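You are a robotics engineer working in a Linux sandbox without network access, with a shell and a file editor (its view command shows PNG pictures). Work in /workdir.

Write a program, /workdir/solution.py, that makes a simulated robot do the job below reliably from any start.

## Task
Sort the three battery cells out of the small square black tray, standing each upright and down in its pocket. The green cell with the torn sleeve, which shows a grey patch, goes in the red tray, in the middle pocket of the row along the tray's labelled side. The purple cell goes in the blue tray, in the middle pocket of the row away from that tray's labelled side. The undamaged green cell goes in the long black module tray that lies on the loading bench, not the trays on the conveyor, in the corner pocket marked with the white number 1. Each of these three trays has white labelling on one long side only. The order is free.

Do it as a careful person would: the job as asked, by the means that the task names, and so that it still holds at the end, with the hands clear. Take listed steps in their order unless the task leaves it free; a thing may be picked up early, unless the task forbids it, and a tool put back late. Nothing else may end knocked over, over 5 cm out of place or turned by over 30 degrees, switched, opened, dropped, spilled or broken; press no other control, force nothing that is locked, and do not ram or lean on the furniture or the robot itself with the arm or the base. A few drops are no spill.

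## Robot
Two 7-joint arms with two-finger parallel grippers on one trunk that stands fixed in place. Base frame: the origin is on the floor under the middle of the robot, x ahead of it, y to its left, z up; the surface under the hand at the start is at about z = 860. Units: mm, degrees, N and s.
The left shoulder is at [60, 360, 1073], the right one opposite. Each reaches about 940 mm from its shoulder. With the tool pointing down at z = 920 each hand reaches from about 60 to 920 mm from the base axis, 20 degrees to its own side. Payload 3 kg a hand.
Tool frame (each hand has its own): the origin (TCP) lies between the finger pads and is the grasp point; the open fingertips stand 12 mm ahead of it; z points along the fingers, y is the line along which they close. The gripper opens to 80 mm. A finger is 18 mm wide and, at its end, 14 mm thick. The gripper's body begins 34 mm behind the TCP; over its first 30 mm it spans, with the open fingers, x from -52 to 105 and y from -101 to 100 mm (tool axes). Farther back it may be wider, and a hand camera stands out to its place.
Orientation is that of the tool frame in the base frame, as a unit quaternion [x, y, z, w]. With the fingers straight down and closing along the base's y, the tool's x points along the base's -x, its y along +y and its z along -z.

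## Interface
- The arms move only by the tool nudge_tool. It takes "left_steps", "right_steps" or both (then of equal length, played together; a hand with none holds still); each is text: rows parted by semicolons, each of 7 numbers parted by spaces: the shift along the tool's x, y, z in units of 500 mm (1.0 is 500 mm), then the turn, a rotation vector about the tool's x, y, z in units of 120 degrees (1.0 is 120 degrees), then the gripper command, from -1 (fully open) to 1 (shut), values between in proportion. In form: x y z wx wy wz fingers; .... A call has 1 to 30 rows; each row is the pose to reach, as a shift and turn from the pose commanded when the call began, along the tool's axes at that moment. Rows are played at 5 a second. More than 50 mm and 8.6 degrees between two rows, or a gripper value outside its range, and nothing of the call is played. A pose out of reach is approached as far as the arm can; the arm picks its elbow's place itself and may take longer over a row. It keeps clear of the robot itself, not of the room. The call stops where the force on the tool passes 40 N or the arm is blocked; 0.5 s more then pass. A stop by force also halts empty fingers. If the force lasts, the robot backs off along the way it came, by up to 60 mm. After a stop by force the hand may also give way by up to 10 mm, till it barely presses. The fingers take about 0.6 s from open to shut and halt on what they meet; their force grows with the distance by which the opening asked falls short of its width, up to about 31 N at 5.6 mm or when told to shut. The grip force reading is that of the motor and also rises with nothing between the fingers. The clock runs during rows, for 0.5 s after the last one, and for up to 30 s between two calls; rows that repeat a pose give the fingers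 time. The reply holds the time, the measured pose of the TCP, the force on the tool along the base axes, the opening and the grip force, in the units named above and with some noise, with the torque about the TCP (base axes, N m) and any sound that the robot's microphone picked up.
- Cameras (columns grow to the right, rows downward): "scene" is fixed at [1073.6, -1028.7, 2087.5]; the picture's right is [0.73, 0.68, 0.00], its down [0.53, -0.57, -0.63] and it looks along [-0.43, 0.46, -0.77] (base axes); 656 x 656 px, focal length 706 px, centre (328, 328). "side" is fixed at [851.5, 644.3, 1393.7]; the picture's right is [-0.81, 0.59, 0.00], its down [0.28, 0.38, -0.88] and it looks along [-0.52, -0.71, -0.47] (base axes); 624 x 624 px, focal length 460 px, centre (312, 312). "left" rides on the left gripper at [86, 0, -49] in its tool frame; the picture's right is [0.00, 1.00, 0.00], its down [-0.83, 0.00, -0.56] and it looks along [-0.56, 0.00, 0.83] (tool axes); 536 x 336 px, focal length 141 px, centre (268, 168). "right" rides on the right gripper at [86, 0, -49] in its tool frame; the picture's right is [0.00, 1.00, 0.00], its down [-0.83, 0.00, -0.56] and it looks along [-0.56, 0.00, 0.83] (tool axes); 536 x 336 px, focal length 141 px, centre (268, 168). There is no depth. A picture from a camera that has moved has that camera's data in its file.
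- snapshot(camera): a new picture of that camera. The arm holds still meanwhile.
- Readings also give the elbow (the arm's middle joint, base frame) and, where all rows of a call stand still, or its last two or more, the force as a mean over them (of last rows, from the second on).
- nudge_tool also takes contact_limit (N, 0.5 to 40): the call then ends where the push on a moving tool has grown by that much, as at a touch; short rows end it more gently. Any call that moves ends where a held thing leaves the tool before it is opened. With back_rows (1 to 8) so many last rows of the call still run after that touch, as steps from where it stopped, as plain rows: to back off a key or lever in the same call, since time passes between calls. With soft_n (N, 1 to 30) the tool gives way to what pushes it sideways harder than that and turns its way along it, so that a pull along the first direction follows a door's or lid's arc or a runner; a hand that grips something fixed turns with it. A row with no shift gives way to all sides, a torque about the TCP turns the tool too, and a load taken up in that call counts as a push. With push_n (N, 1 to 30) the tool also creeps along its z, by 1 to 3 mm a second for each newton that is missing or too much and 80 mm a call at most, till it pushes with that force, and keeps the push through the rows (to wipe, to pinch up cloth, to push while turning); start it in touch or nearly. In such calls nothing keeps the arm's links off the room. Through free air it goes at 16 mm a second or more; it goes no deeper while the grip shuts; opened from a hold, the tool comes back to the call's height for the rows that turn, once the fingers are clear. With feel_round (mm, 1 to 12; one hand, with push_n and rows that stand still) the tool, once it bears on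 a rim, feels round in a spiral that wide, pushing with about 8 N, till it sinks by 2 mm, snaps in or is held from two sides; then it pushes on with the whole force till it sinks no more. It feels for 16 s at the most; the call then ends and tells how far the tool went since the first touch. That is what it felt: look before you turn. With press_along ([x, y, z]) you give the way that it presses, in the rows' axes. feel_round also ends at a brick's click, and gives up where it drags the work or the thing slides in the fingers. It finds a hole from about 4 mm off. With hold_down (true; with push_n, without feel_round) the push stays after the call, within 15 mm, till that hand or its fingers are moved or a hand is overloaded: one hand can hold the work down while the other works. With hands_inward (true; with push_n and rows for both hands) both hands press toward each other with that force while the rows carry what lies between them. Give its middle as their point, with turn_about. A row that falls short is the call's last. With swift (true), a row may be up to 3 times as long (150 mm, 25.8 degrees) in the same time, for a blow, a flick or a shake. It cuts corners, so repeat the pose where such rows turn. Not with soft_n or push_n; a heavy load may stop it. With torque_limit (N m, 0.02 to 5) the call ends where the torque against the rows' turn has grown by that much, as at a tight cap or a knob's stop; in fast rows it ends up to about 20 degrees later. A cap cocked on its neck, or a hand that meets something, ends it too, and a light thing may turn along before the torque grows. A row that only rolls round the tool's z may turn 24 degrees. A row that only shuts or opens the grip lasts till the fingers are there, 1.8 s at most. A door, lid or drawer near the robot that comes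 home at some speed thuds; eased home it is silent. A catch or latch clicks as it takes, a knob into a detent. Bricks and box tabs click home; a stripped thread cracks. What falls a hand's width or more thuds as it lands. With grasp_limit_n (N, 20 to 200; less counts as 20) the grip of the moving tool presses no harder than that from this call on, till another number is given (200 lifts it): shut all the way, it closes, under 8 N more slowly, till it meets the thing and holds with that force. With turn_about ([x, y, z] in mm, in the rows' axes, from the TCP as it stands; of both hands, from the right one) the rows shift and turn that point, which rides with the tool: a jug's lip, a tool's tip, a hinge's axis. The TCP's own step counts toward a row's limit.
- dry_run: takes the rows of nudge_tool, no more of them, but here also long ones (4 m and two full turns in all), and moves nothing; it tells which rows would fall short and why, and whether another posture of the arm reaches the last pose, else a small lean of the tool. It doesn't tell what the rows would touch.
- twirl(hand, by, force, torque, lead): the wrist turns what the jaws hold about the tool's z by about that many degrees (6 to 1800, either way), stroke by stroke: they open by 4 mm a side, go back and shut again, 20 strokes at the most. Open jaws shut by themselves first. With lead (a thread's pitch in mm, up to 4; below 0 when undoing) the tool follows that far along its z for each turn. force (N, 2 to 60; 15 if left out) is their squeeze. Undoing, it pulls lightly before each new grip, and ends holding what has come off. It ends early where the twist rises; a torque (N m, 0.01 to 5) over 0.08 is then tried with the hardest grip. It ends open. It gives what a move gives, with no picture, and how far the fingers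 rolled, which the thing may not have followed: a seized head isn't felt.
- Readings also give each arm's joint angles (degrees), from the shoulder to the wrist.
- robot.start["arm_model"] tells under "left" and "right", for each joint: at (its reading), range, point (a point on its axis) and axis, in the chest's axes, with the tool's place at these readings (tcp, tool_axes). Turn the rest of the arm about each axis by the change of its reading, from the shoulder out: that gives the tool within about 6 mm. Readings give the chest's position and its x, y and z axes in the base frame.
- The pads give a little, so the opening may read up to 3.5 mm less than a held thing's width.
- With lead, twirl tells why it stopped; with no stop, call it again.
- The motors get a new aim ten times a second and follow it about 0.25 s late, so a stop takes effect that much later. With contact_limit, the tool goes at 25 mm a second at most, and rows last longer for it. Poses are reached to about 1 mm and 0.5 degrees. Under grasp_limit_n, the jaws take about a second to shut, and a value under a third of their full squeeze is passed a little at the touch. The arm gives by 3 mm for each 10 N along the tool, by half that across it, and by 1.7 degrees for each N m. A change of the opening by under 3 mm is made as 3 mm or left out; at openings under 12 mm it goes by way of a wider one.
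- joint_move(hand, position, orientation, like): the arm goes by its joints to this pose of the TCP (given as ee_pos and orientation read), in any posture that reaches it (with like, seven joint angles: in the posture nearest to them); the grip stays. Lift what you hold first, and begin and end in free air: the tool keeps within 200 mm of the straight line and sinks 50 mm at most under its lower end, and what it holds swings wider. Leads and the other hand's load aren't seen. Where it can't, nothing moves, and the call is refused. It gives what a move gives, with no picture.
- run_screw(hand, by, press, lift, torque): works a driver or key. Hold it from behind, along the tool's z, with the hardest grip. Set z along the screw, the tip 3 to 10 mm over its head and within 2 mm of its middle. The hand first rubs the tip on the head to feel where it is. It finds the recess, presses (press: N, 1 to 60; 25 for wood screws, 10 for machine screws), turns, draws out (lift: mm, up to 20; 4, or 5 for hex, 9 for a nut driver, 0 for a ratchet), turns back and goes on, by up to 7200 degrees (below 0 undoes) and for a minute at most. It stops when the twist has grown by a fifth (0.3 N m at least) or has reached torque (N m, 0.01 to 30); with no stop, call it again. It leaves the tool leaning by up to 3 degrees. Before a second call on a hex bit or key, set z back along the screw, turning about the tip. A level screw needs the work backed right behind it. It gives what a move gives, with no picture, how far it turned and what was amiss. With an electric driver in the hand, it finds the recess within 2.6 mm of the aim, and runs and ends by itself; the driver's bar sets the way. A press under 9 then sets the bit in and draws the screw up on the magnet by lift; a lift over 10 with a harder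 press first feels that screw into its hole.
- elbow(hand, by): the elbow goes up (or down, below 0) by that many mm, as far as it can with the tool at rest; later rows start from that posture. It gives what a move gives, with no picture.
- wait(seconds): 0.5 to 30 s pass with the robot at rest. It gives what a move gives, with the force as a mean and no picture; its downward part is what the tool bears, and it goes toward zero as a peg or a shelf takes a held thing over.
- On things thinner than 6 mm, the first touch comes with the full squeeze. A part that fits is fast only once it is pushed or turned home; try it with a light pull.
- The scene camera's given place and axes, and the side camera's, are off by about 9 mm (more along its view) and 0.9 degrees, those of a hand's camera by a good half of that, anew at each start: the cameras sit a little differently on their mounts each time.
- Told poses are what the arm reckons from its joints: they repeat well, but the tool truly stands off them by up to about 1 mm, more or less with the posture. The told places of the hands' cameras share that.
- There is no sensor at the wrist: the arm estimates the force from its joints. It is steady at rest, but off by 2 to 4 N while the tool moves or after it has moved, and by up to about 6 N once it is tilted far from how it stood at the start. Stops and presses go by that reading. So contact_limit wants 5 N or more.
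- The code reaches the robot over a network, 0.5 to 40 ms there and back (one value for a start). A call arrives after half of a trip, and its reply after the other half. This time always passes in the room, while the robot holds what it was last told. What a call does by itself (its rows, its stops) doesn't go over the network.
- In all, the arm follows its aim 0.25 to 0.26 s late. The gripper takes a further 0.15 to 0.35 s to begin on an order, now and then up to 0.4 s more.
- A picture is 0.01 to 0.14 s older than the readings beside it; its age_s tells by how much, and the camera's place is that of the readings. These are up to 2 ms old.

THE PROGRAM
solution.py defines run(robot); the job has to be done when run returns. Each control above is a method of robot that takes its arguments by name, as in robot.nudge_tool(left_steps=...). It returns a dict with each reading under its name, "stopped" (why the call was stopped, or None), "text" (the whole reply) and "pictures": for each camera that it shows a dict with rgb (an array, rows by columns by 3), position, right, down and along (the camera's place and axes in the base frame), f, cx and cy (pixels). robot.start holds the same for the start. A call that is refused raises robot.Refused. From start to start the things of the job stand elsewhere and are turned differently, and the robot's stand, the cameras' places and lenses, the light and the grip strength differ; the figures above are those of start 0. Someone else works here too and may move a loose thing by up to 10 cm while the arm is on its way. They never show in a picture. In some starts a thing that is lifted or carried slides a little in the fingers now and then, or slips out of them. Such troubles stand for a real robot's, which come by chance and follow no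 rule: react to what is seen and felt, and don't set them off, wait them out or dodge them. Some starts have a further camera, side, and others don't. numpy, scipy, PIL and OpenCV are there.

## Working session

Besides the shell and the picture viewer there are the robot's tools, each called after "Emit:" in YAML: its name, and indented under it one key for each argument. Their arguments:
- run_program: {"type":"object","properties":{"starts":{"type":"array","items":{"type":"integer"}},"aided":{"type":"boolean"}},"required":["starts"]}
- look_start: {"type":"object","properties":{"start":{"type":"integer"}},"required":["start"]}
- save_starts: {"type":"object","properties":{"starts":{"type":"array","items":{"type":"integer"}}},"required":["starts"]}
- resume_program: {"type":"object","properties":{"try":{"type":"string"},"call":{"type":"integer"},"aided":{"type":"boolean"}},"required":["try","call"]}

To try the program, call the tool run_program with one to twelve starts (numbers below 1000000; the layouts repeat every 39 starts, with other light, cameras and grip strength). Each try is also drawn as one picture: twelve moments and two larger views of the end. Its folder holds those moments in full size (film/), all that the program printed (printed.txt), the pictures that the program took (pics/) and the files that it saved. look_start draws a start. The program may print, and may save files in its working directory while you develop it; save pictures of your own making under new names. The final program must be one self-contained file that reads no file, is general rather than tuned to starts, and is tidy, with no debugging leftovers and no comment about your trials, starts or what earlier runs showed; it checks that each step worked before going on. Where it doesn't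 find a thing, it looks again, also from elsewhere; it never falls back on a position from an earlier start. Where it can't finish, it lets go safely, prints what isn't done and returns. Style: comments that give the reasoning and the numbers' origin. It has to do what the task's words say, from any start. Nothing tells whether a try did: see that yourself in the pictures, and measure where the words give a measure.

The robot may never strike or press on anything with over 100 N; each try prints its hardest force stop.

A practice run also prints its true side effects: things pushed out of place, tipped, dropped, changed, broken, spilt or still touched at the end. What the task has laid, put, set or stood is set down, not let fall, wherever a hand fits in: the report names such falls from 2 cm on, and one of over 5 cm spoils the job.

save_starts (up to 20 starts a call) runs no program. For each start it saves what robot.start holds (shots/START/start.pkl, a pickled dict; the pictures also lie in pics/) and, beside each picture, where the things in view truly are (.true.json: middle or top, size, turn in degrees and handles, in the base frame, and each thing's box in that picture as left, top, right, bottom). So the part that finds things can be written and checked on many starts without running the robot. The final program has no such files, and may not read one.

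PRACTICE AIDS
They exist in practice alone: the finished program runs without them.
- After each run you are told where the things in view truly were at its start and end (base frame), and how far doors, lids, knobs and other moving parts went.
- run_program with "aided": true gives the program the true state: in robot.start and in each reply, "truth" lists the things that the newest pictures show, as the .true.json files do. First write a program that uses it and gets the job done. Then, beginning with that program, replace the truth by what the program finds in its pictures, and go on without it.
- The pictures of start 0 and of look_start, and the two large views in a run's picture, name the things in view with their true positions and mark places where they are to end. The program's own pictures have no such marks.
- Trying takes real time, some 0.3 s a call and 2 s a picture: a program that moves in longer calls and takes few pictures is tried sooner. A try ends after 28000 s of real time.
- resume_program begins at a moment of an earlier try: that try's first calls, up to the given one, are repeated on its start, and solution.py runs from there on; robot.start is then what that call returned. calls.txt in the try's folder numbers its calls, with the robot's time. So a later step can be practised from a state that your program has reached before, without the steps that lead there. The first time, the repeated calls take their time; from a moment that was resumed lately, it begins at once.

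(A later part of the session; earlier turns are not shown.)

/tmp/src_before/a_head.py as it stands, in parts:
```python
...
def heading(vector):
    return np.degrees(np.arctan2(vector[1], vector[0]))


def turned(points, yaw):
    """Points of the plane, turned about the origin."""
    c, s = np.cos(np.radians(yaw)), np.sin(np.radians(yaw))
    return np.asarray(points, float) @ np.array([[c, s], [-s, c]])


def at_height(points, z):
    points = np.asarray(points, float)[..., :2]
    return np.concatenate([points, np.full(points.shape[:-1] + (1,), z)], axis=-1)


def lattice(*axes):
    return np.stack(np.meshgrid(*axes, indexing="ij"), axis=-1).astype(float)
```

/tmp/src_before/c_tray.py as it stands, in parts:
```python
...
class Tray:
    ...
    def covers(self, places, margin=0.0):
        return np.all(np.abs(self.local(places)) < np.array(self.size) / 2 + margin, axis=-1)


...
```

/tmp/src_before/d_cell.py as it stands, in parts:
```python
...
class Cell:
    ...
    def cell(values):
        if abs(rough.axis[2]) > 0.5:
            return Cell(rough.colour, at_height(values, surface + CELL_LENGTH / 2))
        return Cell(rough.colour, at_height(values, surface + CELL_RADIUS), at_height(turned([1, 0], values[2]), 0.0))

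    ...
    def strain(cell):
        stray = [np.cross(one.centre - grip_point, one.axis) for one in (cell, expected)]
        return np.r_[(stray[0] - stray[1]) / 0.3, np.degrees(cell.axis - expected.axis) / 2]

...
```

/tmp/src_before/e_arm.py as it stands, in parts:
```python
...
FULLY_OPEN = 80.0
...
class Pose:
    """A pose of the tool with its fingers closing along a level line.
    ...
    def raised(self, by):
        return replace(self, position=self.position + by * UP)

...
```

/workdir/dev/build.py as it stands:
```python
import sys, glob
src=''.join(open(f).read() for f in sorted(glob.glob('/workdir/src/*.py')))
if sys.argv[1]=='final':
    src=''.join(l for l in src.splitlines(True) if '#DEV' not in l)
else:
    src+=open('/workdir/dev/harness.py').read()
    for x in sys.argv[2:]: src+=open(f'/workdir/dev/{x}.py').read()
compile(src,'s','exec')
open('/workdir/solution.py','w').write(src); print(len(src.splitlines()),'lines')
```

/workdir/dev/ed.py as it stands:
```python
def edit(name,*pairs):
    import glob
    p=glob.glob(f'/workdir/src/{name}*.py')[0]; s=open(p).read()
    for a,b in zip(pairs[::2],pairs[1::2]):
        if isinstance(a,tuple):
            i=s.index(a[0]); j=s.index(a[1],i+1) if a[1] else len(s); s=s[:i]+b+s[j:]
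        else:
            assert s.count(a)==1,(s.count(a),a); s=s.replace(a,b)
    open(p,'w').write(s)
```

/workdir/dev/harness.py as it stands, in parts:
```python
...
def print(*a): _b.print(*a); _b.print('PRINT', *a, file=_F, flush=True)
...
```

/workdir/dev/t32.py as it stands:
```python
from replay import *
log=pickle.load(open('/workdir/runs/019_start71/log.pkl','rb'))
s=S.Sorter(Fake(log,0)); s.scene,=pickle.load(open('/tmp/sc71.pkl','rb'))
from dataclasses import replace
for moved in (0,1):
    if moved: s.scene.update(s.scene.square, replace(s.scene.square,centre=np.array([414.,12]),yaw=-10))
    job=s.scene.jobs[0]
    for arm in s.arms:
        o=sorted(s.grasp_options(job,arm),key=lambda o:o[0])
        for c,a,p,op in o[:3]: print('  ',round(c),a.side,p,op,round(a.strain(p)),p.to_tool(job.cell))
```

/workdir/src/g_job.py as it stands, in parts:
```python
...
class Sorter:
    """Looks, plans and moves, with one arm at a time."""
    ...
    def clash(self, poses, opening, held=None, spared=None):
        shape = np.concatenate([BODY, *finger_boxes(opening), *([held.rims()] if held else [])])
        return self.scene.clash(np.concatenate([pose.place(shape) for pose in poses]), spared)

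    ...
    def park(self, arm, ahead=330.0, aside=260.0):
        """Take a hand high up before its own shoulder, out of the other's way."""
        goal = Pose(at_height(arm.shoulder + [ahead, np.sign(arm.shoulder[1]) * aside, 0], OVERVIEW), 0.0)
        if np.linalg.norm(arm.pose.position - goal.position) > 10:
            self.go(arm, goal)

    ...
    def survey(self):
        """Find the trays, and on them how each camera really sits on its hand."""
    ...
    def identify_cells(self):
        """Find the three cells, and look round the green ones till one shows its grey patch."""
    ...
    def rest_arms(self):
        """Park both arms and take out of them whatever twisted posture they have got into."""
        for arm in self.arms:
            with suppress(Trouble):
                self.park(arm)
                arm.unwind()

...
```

```bash
cd /workdir/dev; cat > e41.py <<'E'
from ed import edit
edit('g_',
"""            yield cost + arm.strain(pose) + self.clash([pose], opening, spared=job), arm, pose, opening
""","""            cost += self.clash([pose.raised(1)], opening, spared=job)           # the tips may just touch a tray
            yield cost + arm.strain(pose), arm, pose, opening
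""",
"""            for tray in self.scene.trays:
                if tray.covers(place, 40):
""","""            for tray in self.scene.trays:       # a cell that has fallen may lie by a tray that was moved 100 mm
                if tray.covers(place, 40 if job.resting else 100):
""",
"""            cost += arm.strain(first) + arm.strain(last) - arm.strain(arm.pose) - arm.strain(goal) if rise else 0
""","""            if rise:
                cost += arm.strain(first) + arm.strain(last) - arm.strain(arm.pose) - arm.strain(goal)
""",
("    def attempt(self",None),
'''    def survey_all(self):
        self.survey()
        self.identify_cells()

    def attempt(self, step, *arguments):
        """Carry out a step; if it fails, bring the arms to rest and give the trouble."""
        try:
            step(*arguments)
        except Trouble as trouble:
            self.rest_arms()
            return trouble
        return None


def run(robot):
    sorter = Sorter(robot)
    for step in (sorter.survey, sorter.identify_cells):
        trouble = sorter.attempt(step) and sorter.attempt(step)
        if trouble:
            print(f"No cell is sorted: {trouble}")
            return
    troubles = dict.fromkeys(sorter.scene.jobs, "not begun")
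    for job in 3 * sorter.scene.jobs:       # a cell that is hemmed in may be free once the others are sorted
        if troubles[job]:
            troubles[job] = sorter.attempt(sorter.sort, job)
    for arm in sorter.arms:
        with suppress(Trouble):
            sorter.park(arm)
    for job, trouble in troubles.items():
        print(f"Not done: the {job.name}: {trouble}" if trouble else f"The {job.name} stands in the {job.tray.name}.")
''')
edit('g_',"""    def survey_all(self):
        self.survey()
        self.identify_cells()

""","",
"troubles[str(trouble)] == 5","troubles[str(trouble)] == 3")
E
python3 e41.py; python3 t32.py | head -3;  grep -n "def find_labelled_side" -A10 ../src/g_job.py; cat ../src/c_tray.py
```

```text
   713 left Pose(position=array([413.59, 103.34, 898.88]), yaw=np.float64(292.0873757521266), pitch=np.float64(-10.0)) 44.0 3 Cell(colour='green', centre=array([30.96, -0.  , 13.4 ]), axis=array([0.98, 0.  , 0.2 ]))
   773 left Pose(position=array([413.59, 103.34, 898.88]), yaw=np.float64(292.0873757521266), pitch=np.float64(-10.0)) 26.0 3 Cell(colour='green', centre=array([30.96, -0.  , 13.4 ]), axis=array([0.98, 0.  , 0.2 ]))
   910 left Pose(position=array([413.59, 103.34, 898.88]), yaw=np.float64(112.08737575212658), pitch=np.float64(10.0)) 44.0 201 Cell(colour='green', centre=array([-30.96,   0.  ,  13.4 ]), axis=array([-0.98,  0.  ,  0.2 ]))
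209:    def find_labelled_side(self, tray):
210-        """Look at the long sides and turn the tray's frame so that +x is the labelled one."""
211-        for vote in (self.number_votes if tray.colour == "black" else self.sticker_votes)(tray):
212-            if vote:
213-                tray.yaw += 0 if vote > 0 else 180
214-                return
215-        raise Trouble(f"the labelling of the {tray.name} cannot be made out")
216-
217-    def number_votes(self, tray):
218-        """From over ever more spots of the module tray, which side shows numbers; 0 while that is not clear."""
219-        arm, counts = self.arm_for(tray.centre), np.zeros(2)

# ------------------------------------------------------------------- trays

STEEP = 0.55        # sine of 33 degrees; seen flatter than that, pockets blur into each other


@dataclass(eq=False)
class Tray:
    """A tray in its own frame: y runs along it and +x is its labelled side."""
    name: str
    colour: str
    size: tuple                 # over the ribs
    top: float                  # height of its top face
    floor: float                # height of its pockets' floors
    pockets: np.ndarray
    rim: tuple                  # radius and height of the edge that shows round a pocket
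    centre: np.ndarray = None
    yaw: float = 0.0

    @property
    def corners(self):
        return self.place(lattice([-0.5, 0.5], [-0.5, 0.5]).reshape(-1, 2) * self.size, self.top)

    def place(self, points, z):
        return at_height(self.centre + turned(points, self.yaw), z)

    def local(self, places):
        return turned(np.asarray(places)[..., :2] - self.centre, -self.yaw)

    def covers(self, places, margin=0.0):
        return np.all(np.abs(self.local(places)) < np.array(self.size) / 2 + margin, axis=-1)


# The trays' measures were taken from rectified pictures of them.
def coloured_tray(colour):
    pockets = lattice([-18, 18], [-36, 0, 36]).reshape(-1, 2)
    return Tray(f"{colour} tray", colour, (86, 122), BENCH + 26, BENCH + 4, pockets, (11.0, BENCH + 26))


def black_tray(name, columns):
    """Columns of eight pockets, 24.7 apart; every other one is set off by half the pitch of 20.6."""
    pockets = np.array([[20.6 * (row - 3.75 + column % 2 / 2), 24.7 * (column - (columns - 1) / 2)]
                        for column in range(columns) for row in range(8)])
    return Tray(name, "black", (188, 24.7 * columns + 36), BENCH + 20, BENCH + 6, pockets, (9.3, BENCH + 18.7))


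def footprint(views, tray, places, others, flattest=0.0):
    """Evidence from -1 to 1 that the tray, not one of the others, covers the places; 0 if unseen.

    A side wall also has the colour, but only under the tray does it show both
    at the height of the top and at that of the bench.
    """
    total, weights = np.zeros(places.shape[:2]), np.full(places.shape[:2], 1e-9)
    for view in views:
        image = np.clip(4 * view.strength(tray.colour) - 2, -1, 1)
        value = np.minimum(*(view.sample(image, at_height(places, z), view.sleeves) for z in (tray.top, BENCH)))
        # Steep views count most: slanting ones are coarse and show sheen.
        steepness = view.steepness(at_height(places, tray.top))
        weight = (np.isfinite(value) & (steepness > flattest)) * steepness ** 4
        total += weight * np.nan_to_num(value)
        weights += weight
    evidence = (total / weights).astype(np.float32)
    for other in others:
        evidence[other.covers(places)] = -1
    return evidence


def match_outline(evidence, places, tray, turn):
    """The tray put where its outline fits the evidence best, and that fit (1 at most).

    Its yaw may change by `turn` either way.
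    """
    step = places[1, 0, 0] - places[0, 0, 0]
    half = np.array(tray.size) / 2
    border = 12.0               # the strip round the tray that should not have its colour
    reach = int((np.linalg.norm(half) + 2 * border) / step)
    offsets = step * lattice(*[np.arange(-reach, reach + 1)] * 2)

    def best_at(yaw):
        outside = np.max(np.abs(turned(offsets, -yaw)) - half, axis=-1)
        inner = np.clip(0.5 - outside / step, 0, 1)
        strip = np.clip(0.5 - (outside - border) / step, 0, 1) - inner
        pattern = 0.6 * inner / inner.sum() - 0.4 * strip / strip.sum()
        fits = cv2.filter2D(evidence, -1, pattern.astype(np.float32), borderType=cv2.BORDER_CONSTANT)
        return fits.max(), yaw, np.unravel_index(np.argmax(fits), fits.shape)

    _, yaw, _ = max(map(best_at, tray.yaw + np.arange(-turn, turn + 1, 3.0)))
    fit, yaw, index = max(map(best_at, yaw + np.arange(-2, 2.1, 0.5)))
    return replace(tray, centre=places[index].copy(), yaw=yaw), fit


def sight_tray(views, tray, others):
    """The tray by its outline; it may have been moved by the 100 mm that the task warns of."""
    span = np.arange(0, np.hypot(*tray.size) / 2 + 120, 2.5)
    places = tray.centre + lattice(*[np.r_[-span[:0:-1], span]] * 2)
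    return match_outline(footprint(views, tray, places, others, STEEP), places, tray, 45)[0]


def pocket_marks(view, tray):
    """The pockets that the view shows well: their places on the tray and in the picture."""
    radius, z = tray.rim
    step, search = 0.5, 8.0     # the search stays under half the pitch, clear of the next pocket
    pockets = tray.pockets[view.steepness(tray.place(tray.pockets, z)) > STEEP]
    if not len(pockets):
        return pockets, pockets
    low, high = pockets.min(axis=0) - 24, pockets.max(axis=0) + 24
    places = lattice(np.arange(low[0], high[0], step), np.arange(low[1], high[1], step))
    flat = view.sample(np.log(view.grey + 0.1), tray.place(places, z), view.sleeves)
    slopes = np.nan_to_num(np.gradient(cv2.GaussianBlur(flat, (0, 0), 1.2)))
    slopes /= np.hypot(*slopes) + 0.1       # evened out, so that a glint does not pull the ring
    offsets = step * lattice(*[np.arange(-28, 29)] * 2)
    distance = np.linalg.norm(offsets, axis=-1)
    ring = np.exp(-0.5 * ((distance - radius) / 0.6) ** 2)
    ring /= ring.sum()
    response = sum(cv2.filter2D(slopes[k], -1, ring * offsets[..., k] / radius) for k in (0, 1))
    covered = cv2.filter2D(np.isnan(flat).astype(np.float32), -1, ring)
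    found, span = [], int(search / step)
    for pocket in pockets:
        i, j = np.round((pocket - low) / step).astype(int) - span
        window = response[i:i + 2 * span + 1, j:j + 2 * span + 1]
        a, b = np.unravel_index(np.argmax(window), window.shape)
        if 0 < a < 2 * span and 0 < b < 2 * span and window[a, b] > 0.15 and covered[i + a, j + b] < 0.1:
            peak = [i + a + vertex(window[a - 1:a + 2, b]), j + b + vertex(window[a, b - 1:b + 2])]
            found.append([pocket, view.project(tray.place(low + step * np.array(peak), z))])
    found = np.reshape(found, (-1, 2, 2))
    return found[:, 0], found[:, 1]


def vertex(values):
    """Where the parabola through three values peaks, counted from the middle one."""
    return 0.5 * (values[0] - values[2]) / np.minimum(values[0] - 2 * values[1] + values[2], -1e-9)


def lookalikes(tray):
    """The poses that share the tray's outline but not its pockets: the square tray's sides differ by only 4 mm."""
    return [tray, replace(tray, yaw=tray.yaw + 90)] if np.ptp(tray.size) < 10 else [tray]


def fit_tray(views, guesses, calibrate=False):
    """Fit a tray to its pockets, from a guess for each view; None if they do not bear it out.

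    To calibrate, the camera's mounting is fitted too and left in the views,
    which must then have been taken with the hand turned differently.
    """
    # Weak priors; the description gives a hand camera some 5 mm, more along its view, and 0.5 degrees of error.
    spread = np.array([30, 30, 10, 4, 4, 8, 0.3, 0.3, 0.3])[:9 if calibrate else 3]

    def posed(values):
        return replace(guesses[0], centre=guesses[0].centre + values[:2], yaw=guesses[0].yaw + values[2])

    def misses(values):
        if calibrate:
            for view in views:
                view.set_mount(values[3:])
        tray = posed(values)
        return np.concatenate([tray.local(view.on_plane(pixels, tray.rim[1])) - pockets
                               for view, (pockets, pixels) in zip(views, marks)])

    for _ in range(2):      # the second round finds the pockets that the guesses were too far from
        marks = [pocket_marks(view, guess) for view, guess in zip(views, guesses)]
        if sum(len(pockets) >= 2 for pockets, _ in marks) < (len(views) if calibrate else 1):
            note("fit_tray: few marks", guesses[0].name)  #DEV
            return None
        values = least_squares(lambda v: np.r_[misses(v).ravel() / 0.4, v / spread], 0 * spread, loss="soft_l1").x
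        miss = np.percentile(np.linalg.norm(misses(values), axis=1), 70)
        note("fit_tray", guesses[0].name, round(miss, 2), [len(m[0]) for m in marks], values)  #DEV
        if miss > 2:        # the right pockets miss by about 0.5, wrong ones by 7
            return None
        guesses = [posed(values)] * len(views)
    return guesses[0]


def count_numbers(view, tray, side):
    """How many white numbers the view shows along this long side (+1 or -1) of the module tray.

    They stand on the top, where every other column is set back from the edge. A number
    is 0.3 or more lighter than the top on both sides of it; a plain spot, 0.05 at most.
    """
    spots = side * lattice([85], tray.pockets[::16, 1]).reshape(-1, 1, 2) + lattice(range(-3, 4), range(-2, 3)).reshape(-1, 2)
    spot, *beside = (view.sample(view.grey, tray.place(spots + [0, along], tray.top), view.sleeves).mean(axis=1)
                     for along in (0, -12, 12))
    return np.sum((spot - np.maximum(*beside) > 0.17) & (view.steepness(tray.place(spots[:, 0], tray.top)) > STEEP))


def sticker_vote(view, tray, side):
    """1 if the view shows white stickers on this long wall of a coloured tray, -1 if it shows it plain, else 0."""
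    line = np.c_[np.full(100, side * tray.size[0] / 2), np.arange(-50, 50)]
    wall = np.array([tray.place(line, z) for z in np.arange(BENCH + 6, tray.top - 4)])
    colours = view.sample(view.rgb, wall, view.sleeves)
    white = np.mean(colours.min(axis=2) > np.maximum(0.72 * colours.max(axis=2), 0.4))
    plain = np.mean(view.sample(view.strength(tray.colour), wall, view.sleeves) > 0.3)
    note("label", tray.name, side, round(white, 2), round(plain, 2))  #DEV
    if white > 0.15 and plain > 0.2:        # the stickers cover half of their wall
        return 1
    return -1 if white < 0.04 and plain > 0.6 else 0
```

```bash
cd /workdir; python3 dev/build.py dev droptest
```

```text
1569 lines
```

Emit:
run_program:
  starts: [60,71,76,41,44,47]
  aided: true

```text
start 60: the program ran to its end; ended at 645 s after 500 calls; force stops 0; side effects: none; picture: runs/020_start60/film.png
truly, at the start (base frame, mm): torn battery cell middle [246.0, 112.0, 898.0], turned -179.0 degrees; reject tray middle front pocket top [312.0, 429.0, 864.0], turned -32.0 degrees; purple battery cell middle [391.0, 112.0, 898.0], turned 178.0 degrees; sample tray middle back pocket top [344.0, 237.0, 864.0], turned 79.0 degrees; green battery cell middle [236.0, -12.0, 898.0], turned 180.0 degrees; module tray front left corner pocket top [361.0, -297.0, 866.0], turned -176.0 degrees; reject tray middle [297.0, 439.0, 873.0], turned -32.0 degrees; sample tray middle [348.0, 255.0, 873.0], turned 79.0 degrees; tester power switch middle [674.0, 551.0, 912.0], turned to 0.0 degrees (shut 0.0, open 90.0); tester contact lid middle [767.0, 455.0, 1004.0], turned to 100.0 degrees (shut 0.0, open 100.0); kitchen scale tare button middle [709.0, -295.0, 879.0], slid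 to -0.0 (shut 0.0, open 2.0); kitchen scale middle [795.0, -240.0, 869.0], turned -90.0 degrees; spare tray middle [313.0, 50.0, 870.0], turned 180.0 degrees
truly, at the end (base frame, mm): torn battery cell middle [312.0, 429.0, 896.0], turned -127.0 degrees; reject tray middle front pocket top [312.0, 429.0, 864.0], turned -32.0 degrees; purple battery cell middle [345.0, 237.0, 896.0], turned 167.0 degrees; sample tray middle back pocket top [345.0, 238.0, 864.0], turned 79.0 degrees; green battery cell middle [361.0, -297.0, 898.0], turned 179.0 degrees; module tray front left corner pocket top [361.0, -297.0, 866.0], turned -176.0 degrees; module tray middle [444.0, -526.0, 870.0], turned -176.0 degrees; reject tray middle [297.0, 439.0, 873.0], turned -32.0 degrees; marker pen middle [643.0, -600.0, 869.0], turned -96.0 degrees; tester contact lid middle [767.0, 455.0, 1004.0], turned to 100.0 degrees (shut 0.0, open 100.0); charger mode switch middle [712.0, -779.0, 912.0], turned to 0.0 degrees (shut -60.0, open 60.0); scan button middle [695.0, -460.0, 890.0], slid to -0.0 (shut 0.0, open 4.0)
truly, parts that move: tester power switch turns from 0 (shut) to 90 (open) degrees: 0 at the start, 0 to 0 on the way, 0 at the end; tester contact lid turns from 0 (shut) to 100 (open) degrees: 100 at the start, 100 to 100 on the way, 100 at the end; kitchen scale tare button slides from 0 (shut) to 2 (open) mm: -0 at the start, -0 to -0 on the way, -0 at the end; scan button slides from 0 (shut) to 4 (open) mm: -0 at the start, -0 to -0 on the way, -0 at the end; charger mode switch turns from -60 (shut) to 60 (open) degrees: 0 at the start, 0 to 0 on the way, 0 at the end; charger start button slides from 0 (shut) to 4 (open) mm: -0 at the start, -0 to -0 on the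 way, -0 at the end; charger lid turns from 0 (shut) to 100 (open) degrees: 100 at the start, 100 to 100 on the way, 100 at the end
torn green cell: the cell has left the fingers; looking again
torn green cell: there is no room or reach to grasp the cell; looking again
torn green cell: there is no room or reach to grasp the cell; looking again
purple cell: the cell has left the fingers; looking again
undamaged green cell: the cell has left the fingers; looking again
torn green cell: the cell has moved; looking again
The torn green cell stands in the red tray.
The purple cell stands in the blue tray.
The undamaged green cell stands in the module tray.

start 71: the program ran to its end; ended at 784 s after 712 calls; force stops 0; side effects: none; picture: runs/020_start71/film.png
truly, at the start (base frame, mm): torn battery cell middle [333.0, 32.0, 898.0], turned -179.0 degrees; reject tray middle front pocket top [461.0, 183.0, 864.0], turned 107.0 degrees; purple battery cell middle [478.0, 32.0, 898.0], turned 178.0 degrees; sample tray middle back pocket top [551.0, 313.0, 864.0], turned 89.0 degrees; green battery cell middle [323.0, -92.0, 898.0], turned 180.0 degrees; module tray front left corner pocket top [551.0, -823.0, 866.0], turned -5.0 degrees; reject tray middle [466.0, 166.0, 873.0], turned 107.0 degrees; sample tray middle [551.0, 331.0, 873.0], turned 89.0 degrees; tester contact lid middle [767.0, 405.0, 1004.0], turned to 100.0 degrees (shut 0.0, open 100.0); spare tray middle [400.0, -30.0, 870.0], turned 180.0 degrees; cell tester plug middle [917.0, 250.0, 955.0], turned -90.0 degrees; kitchen scale tare button middle [709.0, -345.0, 879.0], slid to -0.0 (shut 0.0, open 2.0); tester power switch middle [674.0, 501.0, 912.0], turned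 to 0.0 degrees (shut 0.0, open 90.0); cell tester cord middle [869.0, 292.0, 875.0]
truly, at the end (base frame, mm): torn battery cell middle [461.0, 185.0, 896.0], turned 174.0 degrees; reject tray middle front pocket top [461.0, 184.0, 864.0], turned 107.0 degrees; purple battery cell middle [865.0, 186.0, 869.0], turned 175.0 degrees; sample tray middle back pocket top [551.0, 313.0, 864.0], turned 89.0 degrees; green battery cell middle [551.0, -823.0, 898.0], turned -24.0 degrees; module tray front left corner pocket top [551.0, -823.0, 866.0], turned -5.0 degrees; module tray middle [505.0, -583.0, 870.0], turned -5.0 degrees; tester power switch middle [674.0, 501.0, 912.0], turned to 0.0 degrees (shut 0.0, open 90.0); charger start button middle [655.0, -816.0, 904.0], slid to -0.0 (shut 0.0, open 4.0)
truly, parts that move: tester contact lid turns from 0 (shut) to 100 (open) degrees: 100 at the start, 100 to 100 on the way, 100 at the end; kitchen scale tare button slides from 0 (shut) to 2 (open) mm: -0 at the start, -0 to -0 on the way, -0 at the end; tester power switch turns from 0 (shut) to 90 (open) degrees: 0 at the start, 0 to 0 on the way, 0 at the end; charger start button slides from 0 (shut) to 4 (open) mm: -0 at the start, -0 to -0 on the way, -0 at the end; tester contact pin slides from 0 (shut) to 4 (open) mm: -0 at the start, -0 to -0 on the way, -0 at the end; scan button slides from 0 (shut) to 4 (open) mm: -0 at the start, -0 to -0 on the way, -0 at the end; charger mode switch turns from -60 (shut) to 60 (open) degrees: 0 at the start, 0 to 0 on the way, 0 at the end; charger lid turns from 0 (shut) to 100 (open) degrees: 100 at the start, 100 to 100 on the way, 100 at the end
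torn green cell: the cell has left the fingers; looking again
torn green cell: the cell has left the fingers; looking again
purple cell: the cell has left the fingers; looking again
purple cell: there is no room or reach to grasp the cell; looking again
purple cell: there is no room or reach to grasp the cell; looking again
undamaged green cell: the cell has left the fingers; looking again
undamaged green cell: the cell has left the fingers; looking again
purple cell: there is no room or reach to grasp the cell; looking again
purple cell: there is no room or reach to grasp the cell; looking again
purple cell: there is no room or reach to grasp the cell; looking again
purple cell: there is no room or reach to grasp the cell; looking again
The torn green cell stands in the red tray.
Not done: the purple cell: there is no room or reach to grasp the cell
The undamaged green cell stands in the module tray.

start 76: the program ran to its end; ended at 832 s after 676 calls; force stops 0; side effects: none; picture: runs/020_start76/film.png
truly, at the start (base frame, mm): torn battery cell middle [368.0, 62.0, 898.0], turned -179.0 degrees; reject tray middle front pocket top [437.0, 220.0, 864.0], turned 21.0 degrees; purple battery cell middle [512.0, 61.0, 898.0], turned 178.0 degrees; sample tray middle back pocket top [608.0, 389.0, 864.0], turned -118.0 degrees; green battery cell middle [357.0, -62.0, 898.0], turned 180.0 degrees; module tray front left corner pocket top [543.0, -650.0, 866.0], turned 5.0 degrees; tester contact lid middle [867.0, 405.0, 1004.0], turned to 100.0 degrees (shut 0.0, open 100.0); sample tray middle [599.0, 373.0, 873.0], turned -118.0 degrees; reject tray middle [420.0, 214.0, 873.0], turned 21.0 degrees; module tray middle [455.0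, -422.0, 870.0], turned 5.0 degrees; kitchen scale tare button middle [809.0, -345.0, 879.0], slid to -0.0 (shut 0.0, open 2.0); tester power switch middle [774.0, 501.0, 912.0], turned to 0.0 degrees (shut 0.0, open 90.0); spare tray middle [434.0, 0.0, 870.0], turned 180.0 degrees; cell tester plug middle [1017.0, 250.0, 955.0], turned -90.0 degrees
truly, at the end (base frame, mm): torn battery cell middle [437.0, 220.0, 896.0], turned -134.0 degrees; reject tray middle front pocket top [437.0, 220.0, 864.0], turned 21.0 degrees; purple battery cell middle [608.0, 389.0, 896.0], turned -62.0 degrees; sample tray middle back pocket top [607.0, 388.0, 864.0], turned -118.0 degrees; green battery cell middle [543.0, -650.0, 898.0], turned 59.0 degrees; module tray front left corner pocket top [543.0, -650.0, 866.0], turned 5.0 degrees; module tray middle [455.0, -422.0, 870.0], turned 5.0 degrees; sample tray middle [599.0, 373.0, 873.0], turned -118.0 degrees
truly, parts that move: tester contact lid turns from 0 (shut) to 100 (open) degrees: 100 at the start, 100 to 100 on the way, 100 at the end; kitchen scale tare button slides from 0 (shut) to 2 (open) mm: -0 at the start, -0 to -0 on the way, -0 at the end; tester power switch turns from 0 (shut) to 90 (open) degrees: 0 at the start, 0 to 0 on the way, 0 at the end; charger start button slides from 0 (shut) to 4 (open) mm: -0 at the start, -0 to -0 on the way, -0 at the end; scan button slides from 0 (shut) to 4 (open) mm: -0 at the start, -0 to -0 on the way, -0 at the end; charger mode switch turns from -60 (shut) to 60 (open) degrees: 0 at the start, 0 to 0 on the way, 0 at the end; charger lid turns from 0 (shut) to 100 (open) degrees: 100 at the start, 100 to 100 on the way, 100 at the end
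torn green cell: the cell has left the fingers; looking again
torn green cell: there is no room or reach to grasp the cell; looking again
torn green cell: there is no room or reach to grasp the cell; looking again
purple cell: the cell has left the fingers; looking again
undamaged green cell: the cell has left the fingers; looking again
undamaged green cell: the cell has moved; looking again
undamaged green cell: the cell has left the fingers; looking again
torn green cell: the cell has left the fingers; looking again
The torn green cell stands in the red tray.
The purple cell stands in the blue tray.
The undamaged green cell stands in the module tray.

start 41: the program ran to its end; ended at 574 s after 467 calls; force stops 0; side effects: none; picture: runs/020_start41/film.png
truly, at the start (base frame, mm): torn battery cell middle [417.0, 162.0, 898.0], turned -179.0 degrees; reject tray middle front pocket top [452.0, 306.0, 864.0], turned -121.0 degrees; purple battery cell middle [561.0, 161.0, 898.0], turned 178.0 degrees; sample tray middle back pocket top [747.0, 231.0, 864.0], turned -147.0 degrees; green battery cell middle [406.0, 38.0, 898.0], turned 180.0 degrees; module tray front left corner pocket top [455.0, -183.0, 866.0], turned 174.0 degrees; reject tray middle [461.0, 322.0, 873.0], turned -121.0 degrees; tester contact lid middle [817.0, 505.0, 1004.0], turned to 100.0 degrees (shut 0.0, open 100.0); tester power switch middle [724.0, 601.0, 912.0], turned to 0.0 degrees (shut 0.0, open 90.0); spare tray middle [483.0, 100.0, 870.0], turned 180.0 degrees; sample tray middle [732.0, 221.0, 873.0], turned -147.0 degrees; kitchen scale tare button middle [759.0, -245.0, 879.0], slid to -0.0 (shut 0.0, open 2.0)
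truly, at the end (base frame, mm): torn battery cell middle [452.0, 306.0, 896.0], turned 164.0 degrees; reject tray middle front pocket top [452.0, 306.0, 864.0], turned -121.0 degrees; purple battery cell middle [747.0, 231.0, 896.0], turned -48.0 degrees; sample tray middle back pocket top [746.0, 231.0, 864.0], turned -146.0 degrees; green battery cell middle [456.0, -182.0, 898.0], turned -154.0 degrees; module tray front left corner pocket top [455.0, -183.0, 866.0], turned 174.0 degrees; module tray middle [496.0, -423.0, 870.0], turned 174.0 degrees; reject tray middle [461.0, 322.0, 873.0], turned -121.0 degrees
truly, parts that move: tester contact lid turns from 0 (shut) to 100 (open) degrees: 100 at the start, 100 to 100 on the way, 100 at the end; tester power switch turns from 0 (shut) to 90 (open) degrees: 0 at the start, 0 to 0 on the way, 0 at the end; kitchen scale tare button slides from 0 (shut) to 2 (open) mm: -0 at the start, -0 to -0 on the way, -0 at the end; scan button slides from 0 (shut) to 4 (open) mm: -0 at the start, -0 to -0 on the way, -0 at the end; charger start button slides from 0 (shut) to 4 (open) mm: -0 at the start, -0 to -0 on the way, -0 at the end
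torn green cell: the cell has left the fingers; looking again
purple cell: the cell has left the fingers; looking again
undamaged green cell: the cell has left the fingers; looking again
undamaged green cell: the cell has moved; looking again
The torn green cell stands in the red tray.
The purple cell stands in the blue tray.
The undamaged green cell stands in the module tray.

start 44: the program ran to its end; ended at 573 s after 439 calls; force stops 0; side effects: none; picture: runs/020_start44/film.png
truly, at the start (base frame, mm): torn battery cell middle [385.0, -38.0, 898.0], turned -179.0 degrees; reject tray middle front pocket top [405.0, 266.0, 864.0], turned 62.0 degrees; purple battery cell middle [530.0, -38.0, 898.0], turned 178.0 degrees; sample tray middle back pocket top [544.0, 95.0, 864.0], turned -14.0 degrees; green battery cell middle [375.0, -162.0, 898.0], turned 180.0 degrees; module tray front left corner pocket top [489.0, -941.0, 866.0], turned -23.0 degrees; sample tray middle [561.0, 91.0, 873.0], turned -14.0 degrees; spare tray middle [452.0, -100.0, 870.0], turned 180.0 degrees; reject tray middle [397.0, 250.0, 873.0], turned 62.0 degrees
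truly, at the end (base frame, mm): torn battery cell middle [406.0, 266.0, 896.0], turned 95.0 degrees; reject tray middle front pocket top [406.0, 266.0, 864.0], turned 62.0 degrees; purple battery cell middle [543.0, 96.0, 896.0], turned 18.0 degrees; sample tray middle back pocket top [543.0, 95.0, 864.0], turned -14.0 degrees; green battery cell middle [488.0, -942.0, 898.0], turned -69.0 degrees; module tray front left corner pocket top [489.0, -941.0, 866.0], turned -23.0 degrees; module tray middle [517.0, -699.0, 870.0], turned -23.0 degrees
truly, parts that move: tester power switch turns from 0 (shut) to 90 (open) degrees: 0 at the start, 0 to 0 on the way, 0 at the end; tester contact lid turns from 0 (shut) to 100 (open) degrees: 100 at the start, 100 to 100 on the way, 100 at the end; kitchen scale tare button slides from 0 (shut) to 2 (open) mm: -0 at the start, -0 to -0 on the way, -0 at the end; scan button slides from 0 (shut) to 4 (open) mm: -0 at the start, -0 to -0 on the way, -0 at the end; charger start button slides from 0 (shut) to 4 (open) mm: -0 at the start, -0 to -0 on the way, -0 at the end; charger mode switch turns from -60 (shut) to 60 (open) degrees: 0 at the start, 0 to 0 on the way, 0 at the end; charger lid turns from 0 (shut) to 100 (open) degrees: 100 at the start, 100 to 100 on the way, 100 at the end
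torn green cell: the cell has left the fingers; looking again
purple cell: the cell has left the fingers; looking again
undamaged green cell: the cell has left the fingers; looking again
The torn green cell stands in the red tray.
The purple cell stands in the blue tray.
The undamaged green cell stands in the module tray.

start 47: the program ran to its end; ended at 601 s after 494 calls; force stops 0; side effects: none; picture: runs/020_start47/film.png
truly, at the start (base frame, mm): torn battery cell middle [384.0, 43.0, 898.0], turned -179.0 degrees; reject tray middle front pocket top [406.0, 435.0, 864.0], turned 77.0 degrees; purple battery cell middle [528.0, 42.0, 898.0], turned 178.0 degrees; sample tray middle back pocket top [380.0, 233.0, 864.0], turned 167.0 degrees; green battery cell middle [373.0, -81.0, 898.0], turned 180.0 degrees; module tray front left corner pocket top [386.0, -419.0, 866.0], turned -180.0 degrees; tester contact lid middle [817.0, 305.0, 1004.0], turned to 100.0 degrees (shut 0.0, open 100.0); tester power switch middle [724.0, 401.0, 912.0], turned to 0.0 degrees (shut 0.0, open 90.0); reject tray middle [402.0, 418.0, 873.0], turned 77.0 degrees; spare tray middle [450.0, -19.0, 870.0], turned 180.0 degrees; sample tray middle [362.0, 237.0, 873.0], turned 167.0 degrees
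truly, at the end (base frame, mm): torn battery cell middle [407.0, 436.0, 896.0], turned -177.0 degrees; reject tray middle front pocket top [406.0, 435.0, 864.0], turned 77.0 degrees; purple battery cell middle [381.0, 233.0, 896.0], turned -10.0 degrees; sample tray middle back pocket top [381.0, 233.0, 864.0], turned 167.0 degrees; green battery cell middle [386.0, -419.0, 898.0], turned 78.0 degrees; module tray front left corner pocket top [386.0, -419.0, 866.0], turned -180.0 degrees; module tray middle [454.0, -653.0, 870.0], turned -180.0 degrees; reject tray middle [402.0, 418.0, 873.0], turned 77.0 degrees
truly, parts that move: tester contact lid turns from 0 (shut) to 100 (open) degrees: 100 at the start, 100 to 100 on the way, 100 at the end; tester power switch turns from 0 (shut) to 90 (open) degrees: 0 at the start, 0 to 0 on the way, 0 at the end; kitchen scale tare button slides from 0 (shut) to 2 (open) mm: -0 at the start, -0 to -0 on the way, -0 at the end; scan button slides from 0 (shut) to 4 (open) mm: -0 at the start, -0 to -0 on the way, -0 at the end
torn green cell: the cell has left the fingers; looking again
purple cell: the cell has left the fingers; looking again
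purple cell: the cell has left the fingers; looking again
purple cell: the cell has moved; looking again
purple cell: the cell has slid in the fingers; looking again
undamaged green cell: the cell has left the fingers; looking again
undamaged green cell: the cell has slid in the fingers; looking again
The torn green cell stands in the red tray.
The purple cell stands in the blue tray.
The undamaged green cell stands in the module tray.
```

```bash
cd /workdir; grep -n "" runs/020_start71/dbg.txt | awk -F: '/DROP/{n++} n==2' | head -90 | cut -c1-190
```

```text
252:    DROP [536.08 256.16 944.9 ]
253:189 L 5 t 222.2 [545.0, 290.7, 944.3] F [0.4, -2.0, -0.3] w 23.8 0.1  
254:    TRUE purple battery cell [581.0, 212.0, 870.0] 178.0 88
255:190 L 2 t 223.5 [544.8, 290.5, 945.1] F [0.1, -1.5, -0.6] w 43.7 0.1  
256:    TRUE purple battery cell [769.0, 195.0, 869.0] 175.0 90
257:191 L 2 t 224.4 [544.5, 290.7, 975.3] F [0.9, 0.4, -0.5] w 43.7 0.0  
258:    TRUE purple battery cell [841.0, 188.0, 869.0] -5.0 90
259:192 L 2 t 225.9 [544.4, 290.8, 975.3] F [1.2, 0.4, -0.7] w 79.8 0.0  
260:    TRUE purple battery cell [865.0, 186.0, 869.0] 175.0 90
261:PRINT purple cell: the cell has left the fingers; looking again
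262:    option look 30.8 left [ 584.6   285.05 1005.  ] -45 0
263:194 L 4 t 227.3 [585.1, 284.2, 1004.3] F [-1.0, -0.9, -1.4] w 79.8 0.0  
264:196 SNAP 41 left
265:    option look 20.8 left [ 624.2  279.4 1005. ] 45 0
266:198 L 13 t 231.6 [624.5, 280.0, 1005.1] F [0.5, -0.2, -0.7] w 79.8 0.0  
267:200 SNAP 42 left
268:    fit_tray red tray 0.11 [4, 0] [-1.19 -2.73  0.09]
269:    fit_tray red tray 0.11 [4, 0] [-0.01 -0.   -0.01]
270:    fit_tray blue tray 0.49 [6, 6] [ 0.24  0.38 -0.02]
271:    fit_tray blue tray 0.5 [6, 6] [-0.   -0.01 -0.01]
272:    option look 27.8 left [ 584.6   285.05 1005.  ] 15 0
273:202 L 5 t 234.6 [584.2, 284.7, 1004.4] F [0.5, -0.4, 0.5] w 79.8 0.1  
274:204 SNAP 43 left
275:    option look 43.8 left [ 545.   290.7 1005. ] -75 0
276:206 L 13 t 238.9 [544.6, 291.2, 1005.1] F [0.9, -0.7, 0.0] w 79.8 0.0  
277:208 SNAP 44 left
278:    fit_tray red tray 0.52 [2, 2] [ 0.01 -2.18  0.76]
279:    fit_tray red tray 0.51 [2, 2] [ 0.02 -0.04  0.05]
280:    fit_tray blue tray 0.45 [6, 6] [-0.12 -0.3  -0.03]
281:    fit_tray blue tray 0.45 [6, 6] [-0.01  0.    0.01]
282:    in pocket None
283:    cell fit [849.45 189.77 878.9 ] [-0.73 -0.55  0.4 ] 0.54 -2.4
284:    option look 79.0 left [ 766.89  208.3  1090.  ] -15 0
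285:210 L 10 t 243.2 [767.8, 208.0, 1089.4] F [0.1, -1.0, -0.4] w 79.8 0.0  
286:212 SNAP 45 left
287:    option look 63.8 left [ 766.89  208.3  1005.  ] 75 0
288:214 L 12 t 247.3 [766.3, 208.8, 1005.1] F [-0.2, -1.2, 0.5] w 79.8 0.0  
289:216 SNAP 46 left
290:    in pocket None
291:    cell fit [866.4  184.67 867.46] [0.08 1.   0.03] 0.32 -2.7
292:    option look 518.5 left [774.08 242.81 905.15] -132 0
293:218 L 22 t 253.8 [772.3, 235.7, 1059.1] F [-0.2, -1.2, -0.8] w 79.8 0.0  
294:219 L 10 t 256.3 [774.6, 242.5, 905.8] F [-0.2, -0.2, -2.1] w 79.8 0.1  
295:221 SNAP 47 left
296:    ring [0.49 0.5  0.52 0.35 0.48 0.52 0.37 0.2  0.33] 1.8900268
297:    option look 75.6 left [775.9  105.09 905.15] -186 0
298:223 L 18 t 261.8 [776.3, 105.1, 905.2] F [-0.1, -1.9, -0.5] w 79.8 0.0  
299:225 SNAP 48 left
300:    ring [0.32 0.32 0.33 0.33 0.34 0.37 0.36 0.4  0.43] 0.8648439
301:    option grasp the cell 904.3 left [858.35 185.15 875.15] 6 0
302:226 dry left hand would fall short: row 5, 6 (row 5: the arm is stretched; short by 19.0 mm and 32.0 degrees; no clear posture reaches the last pose from here; it does 
303:227 L 22 t 268.3 [457.1, 426.9, 1126.0] F [1.6, -0.3, -1.7] w 79.8 0.0  
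304:228 L 8 t 270.4 [390.3, 620.5, 1179.8] F [0.4, 0.0, 0.5] w 79.8 0.0  
305:PRINT purple cell: there is no room or reach to grasp the cell; looking again
306:    option look 82.0 left [ 787.14  201.47 1090.  ] -45 0
307:232 L 16 t 276.8 [786.8, 201.7, 1089.3] F [0.5, -0.1, -0.4] w 79.8 0.0  
308:234 SNAP 49 left
309:    option look 60.8 left [ 787.14  201.47 1005.  ] 45 0
310:236 L 12 t 280.9 [787.2, 201.3, 1004.6] F [1.8, -0.8, 1.2] w 79.8 0.1  
311:238 SNAP 50 left
312:    in pocket None
313:    cell fit [866.11 184.73 868.08] [-0.11 -0.99  0.01] 0.45 -1.4
314:    option look 75.6 left [776.02 105.45 905.15] -186 0
315:240 L 22 t 287.3 [752.3, 134.6, 1005.0] F [-0.2, 0.1, -0.3] w 79.8 0.0  
316:241 L 11 t 290.1 [776.7, 104.1, 905.9] F [0.5, -0.1, -0.4] w 79.8 0.0  
317:243 SNAP 51 left
318:    ring [0.36 0.36 0.36 0.37 0.37 0.41 0.39 0.43 0.5 ] 0.8531797
319:    option look 468.5 left [774.26 243.17 905.15] -132 0
320:245 L 18 t 295.5 [773.9, 243.6, 905.3] F [-0.2, -0.4, 1.4] w 79.8 0.1  
321:247 SNAP 52 left
322:    ring [0.52 0.52 0.54 0.37 0.52 0.55 0.39 0.21 0.35] 1.9056207
323:    option grasp the cell 904.5 left [858.5  185.47 875.15] 6 0
324:248 dry left hand would fall short: row 4, 5 (row 4: the arm is stretched; short by 13.0 mm and 15.0 degrees; no clear posture reaches the last pose from here; it does 
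325:    option grasp the cell 972.6 left [861.49 185.16 875.15] 6 0
326:249 dry left hand would fall short: row 4, 5 (row 4: the arm is stretched; short by 17.0 mm and 19.0 degrees; no clear posture reaches the last pose from here; it does 
327:250 L 22 t 302.0 [387.3, 616.5, 1180.8] F [1.0, -1.0, -1.5] w 79.8 0.0  
328:PRINT purple cell: there is no room or reach to grasp the cell; looking again
329:    option look 82.0 left [ 787.29  201.75 1090.  ] -45 0
330:254 L 16 t 307.7 [787.4, 201.8, 1091.8] F [0.6, -0.9, -1.0] w 79.8 0.0  
331:256 SNAP 53 left
332:    option look 60.8 left [ 787.29  201.75 1005.  ] 45 0
333:258 L 12 t 311.8 [787.3, 202.6, 1005.4] F [0.2, -1.8, 0.5] w 79.8 0.0  
334:260 SNAP 54 left
335:    in pocket None
336:    cell fit [866.16 184.13 867.45] [-0.12 -0.99  0.01] 0.38 -2.0
337:    option look 75.7 left [775.2  105.5  905.15] -187 0
338:262 L 22 t 318.2 [751.8, 135.2, 1004.9] F [1.2, 0.0, 1.5] w 79.8 0.1  
339:263 L 11 t 321.1 [775.8, 104.5, 904.9] F [2.1, -0.9, 0.2] w 79.8 0.0  
340:265 SNAP 55 left
341:    ring [0.38 0.38 0.38 0.38 0.38 0.42 0.4  0.42 0.5 ] 0.8732986
```

```bash
cd /workdir/dev; cat > e42.py <<'E'
from ed import edit
edit('g_',
("            for yaw, aside in lattice(heading(cell.axis) + np.array([-90, 90])","    def ready_to_seat"),
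"""            for turn, pitch, aside in lattice([-90, 90], [0, -20], [0, 4, -4, 7, -7]).reshape(-1, 3):
                yaw = heading(cell.axis) + turn
                yield Pose(cell.centre + at_height(turned([aside, 0], yaw), 7.0 if pitch else 6.0), yaw, pitch), FULLY_OPEN

""")
E
python3 e42.py; cd ..; python3 dev/build.py dev droptest; grep -h -B6 -A3 "has moved" runs/020_start{60,76,41,47}/dbg.txt | grep "confirm\|TRUE\|moved"
```

```text
1570 lines
    confirm False
PRINT torn green cell: the cell has moved; looking again
    confirm False
PRINT undamaged green cell: the cell has moved; looking again
    confirm False
PRINT undamaged green cell: the cell has moved; looking again
    confirm False
PRINT purple cell: the cell has moved; looking again
```

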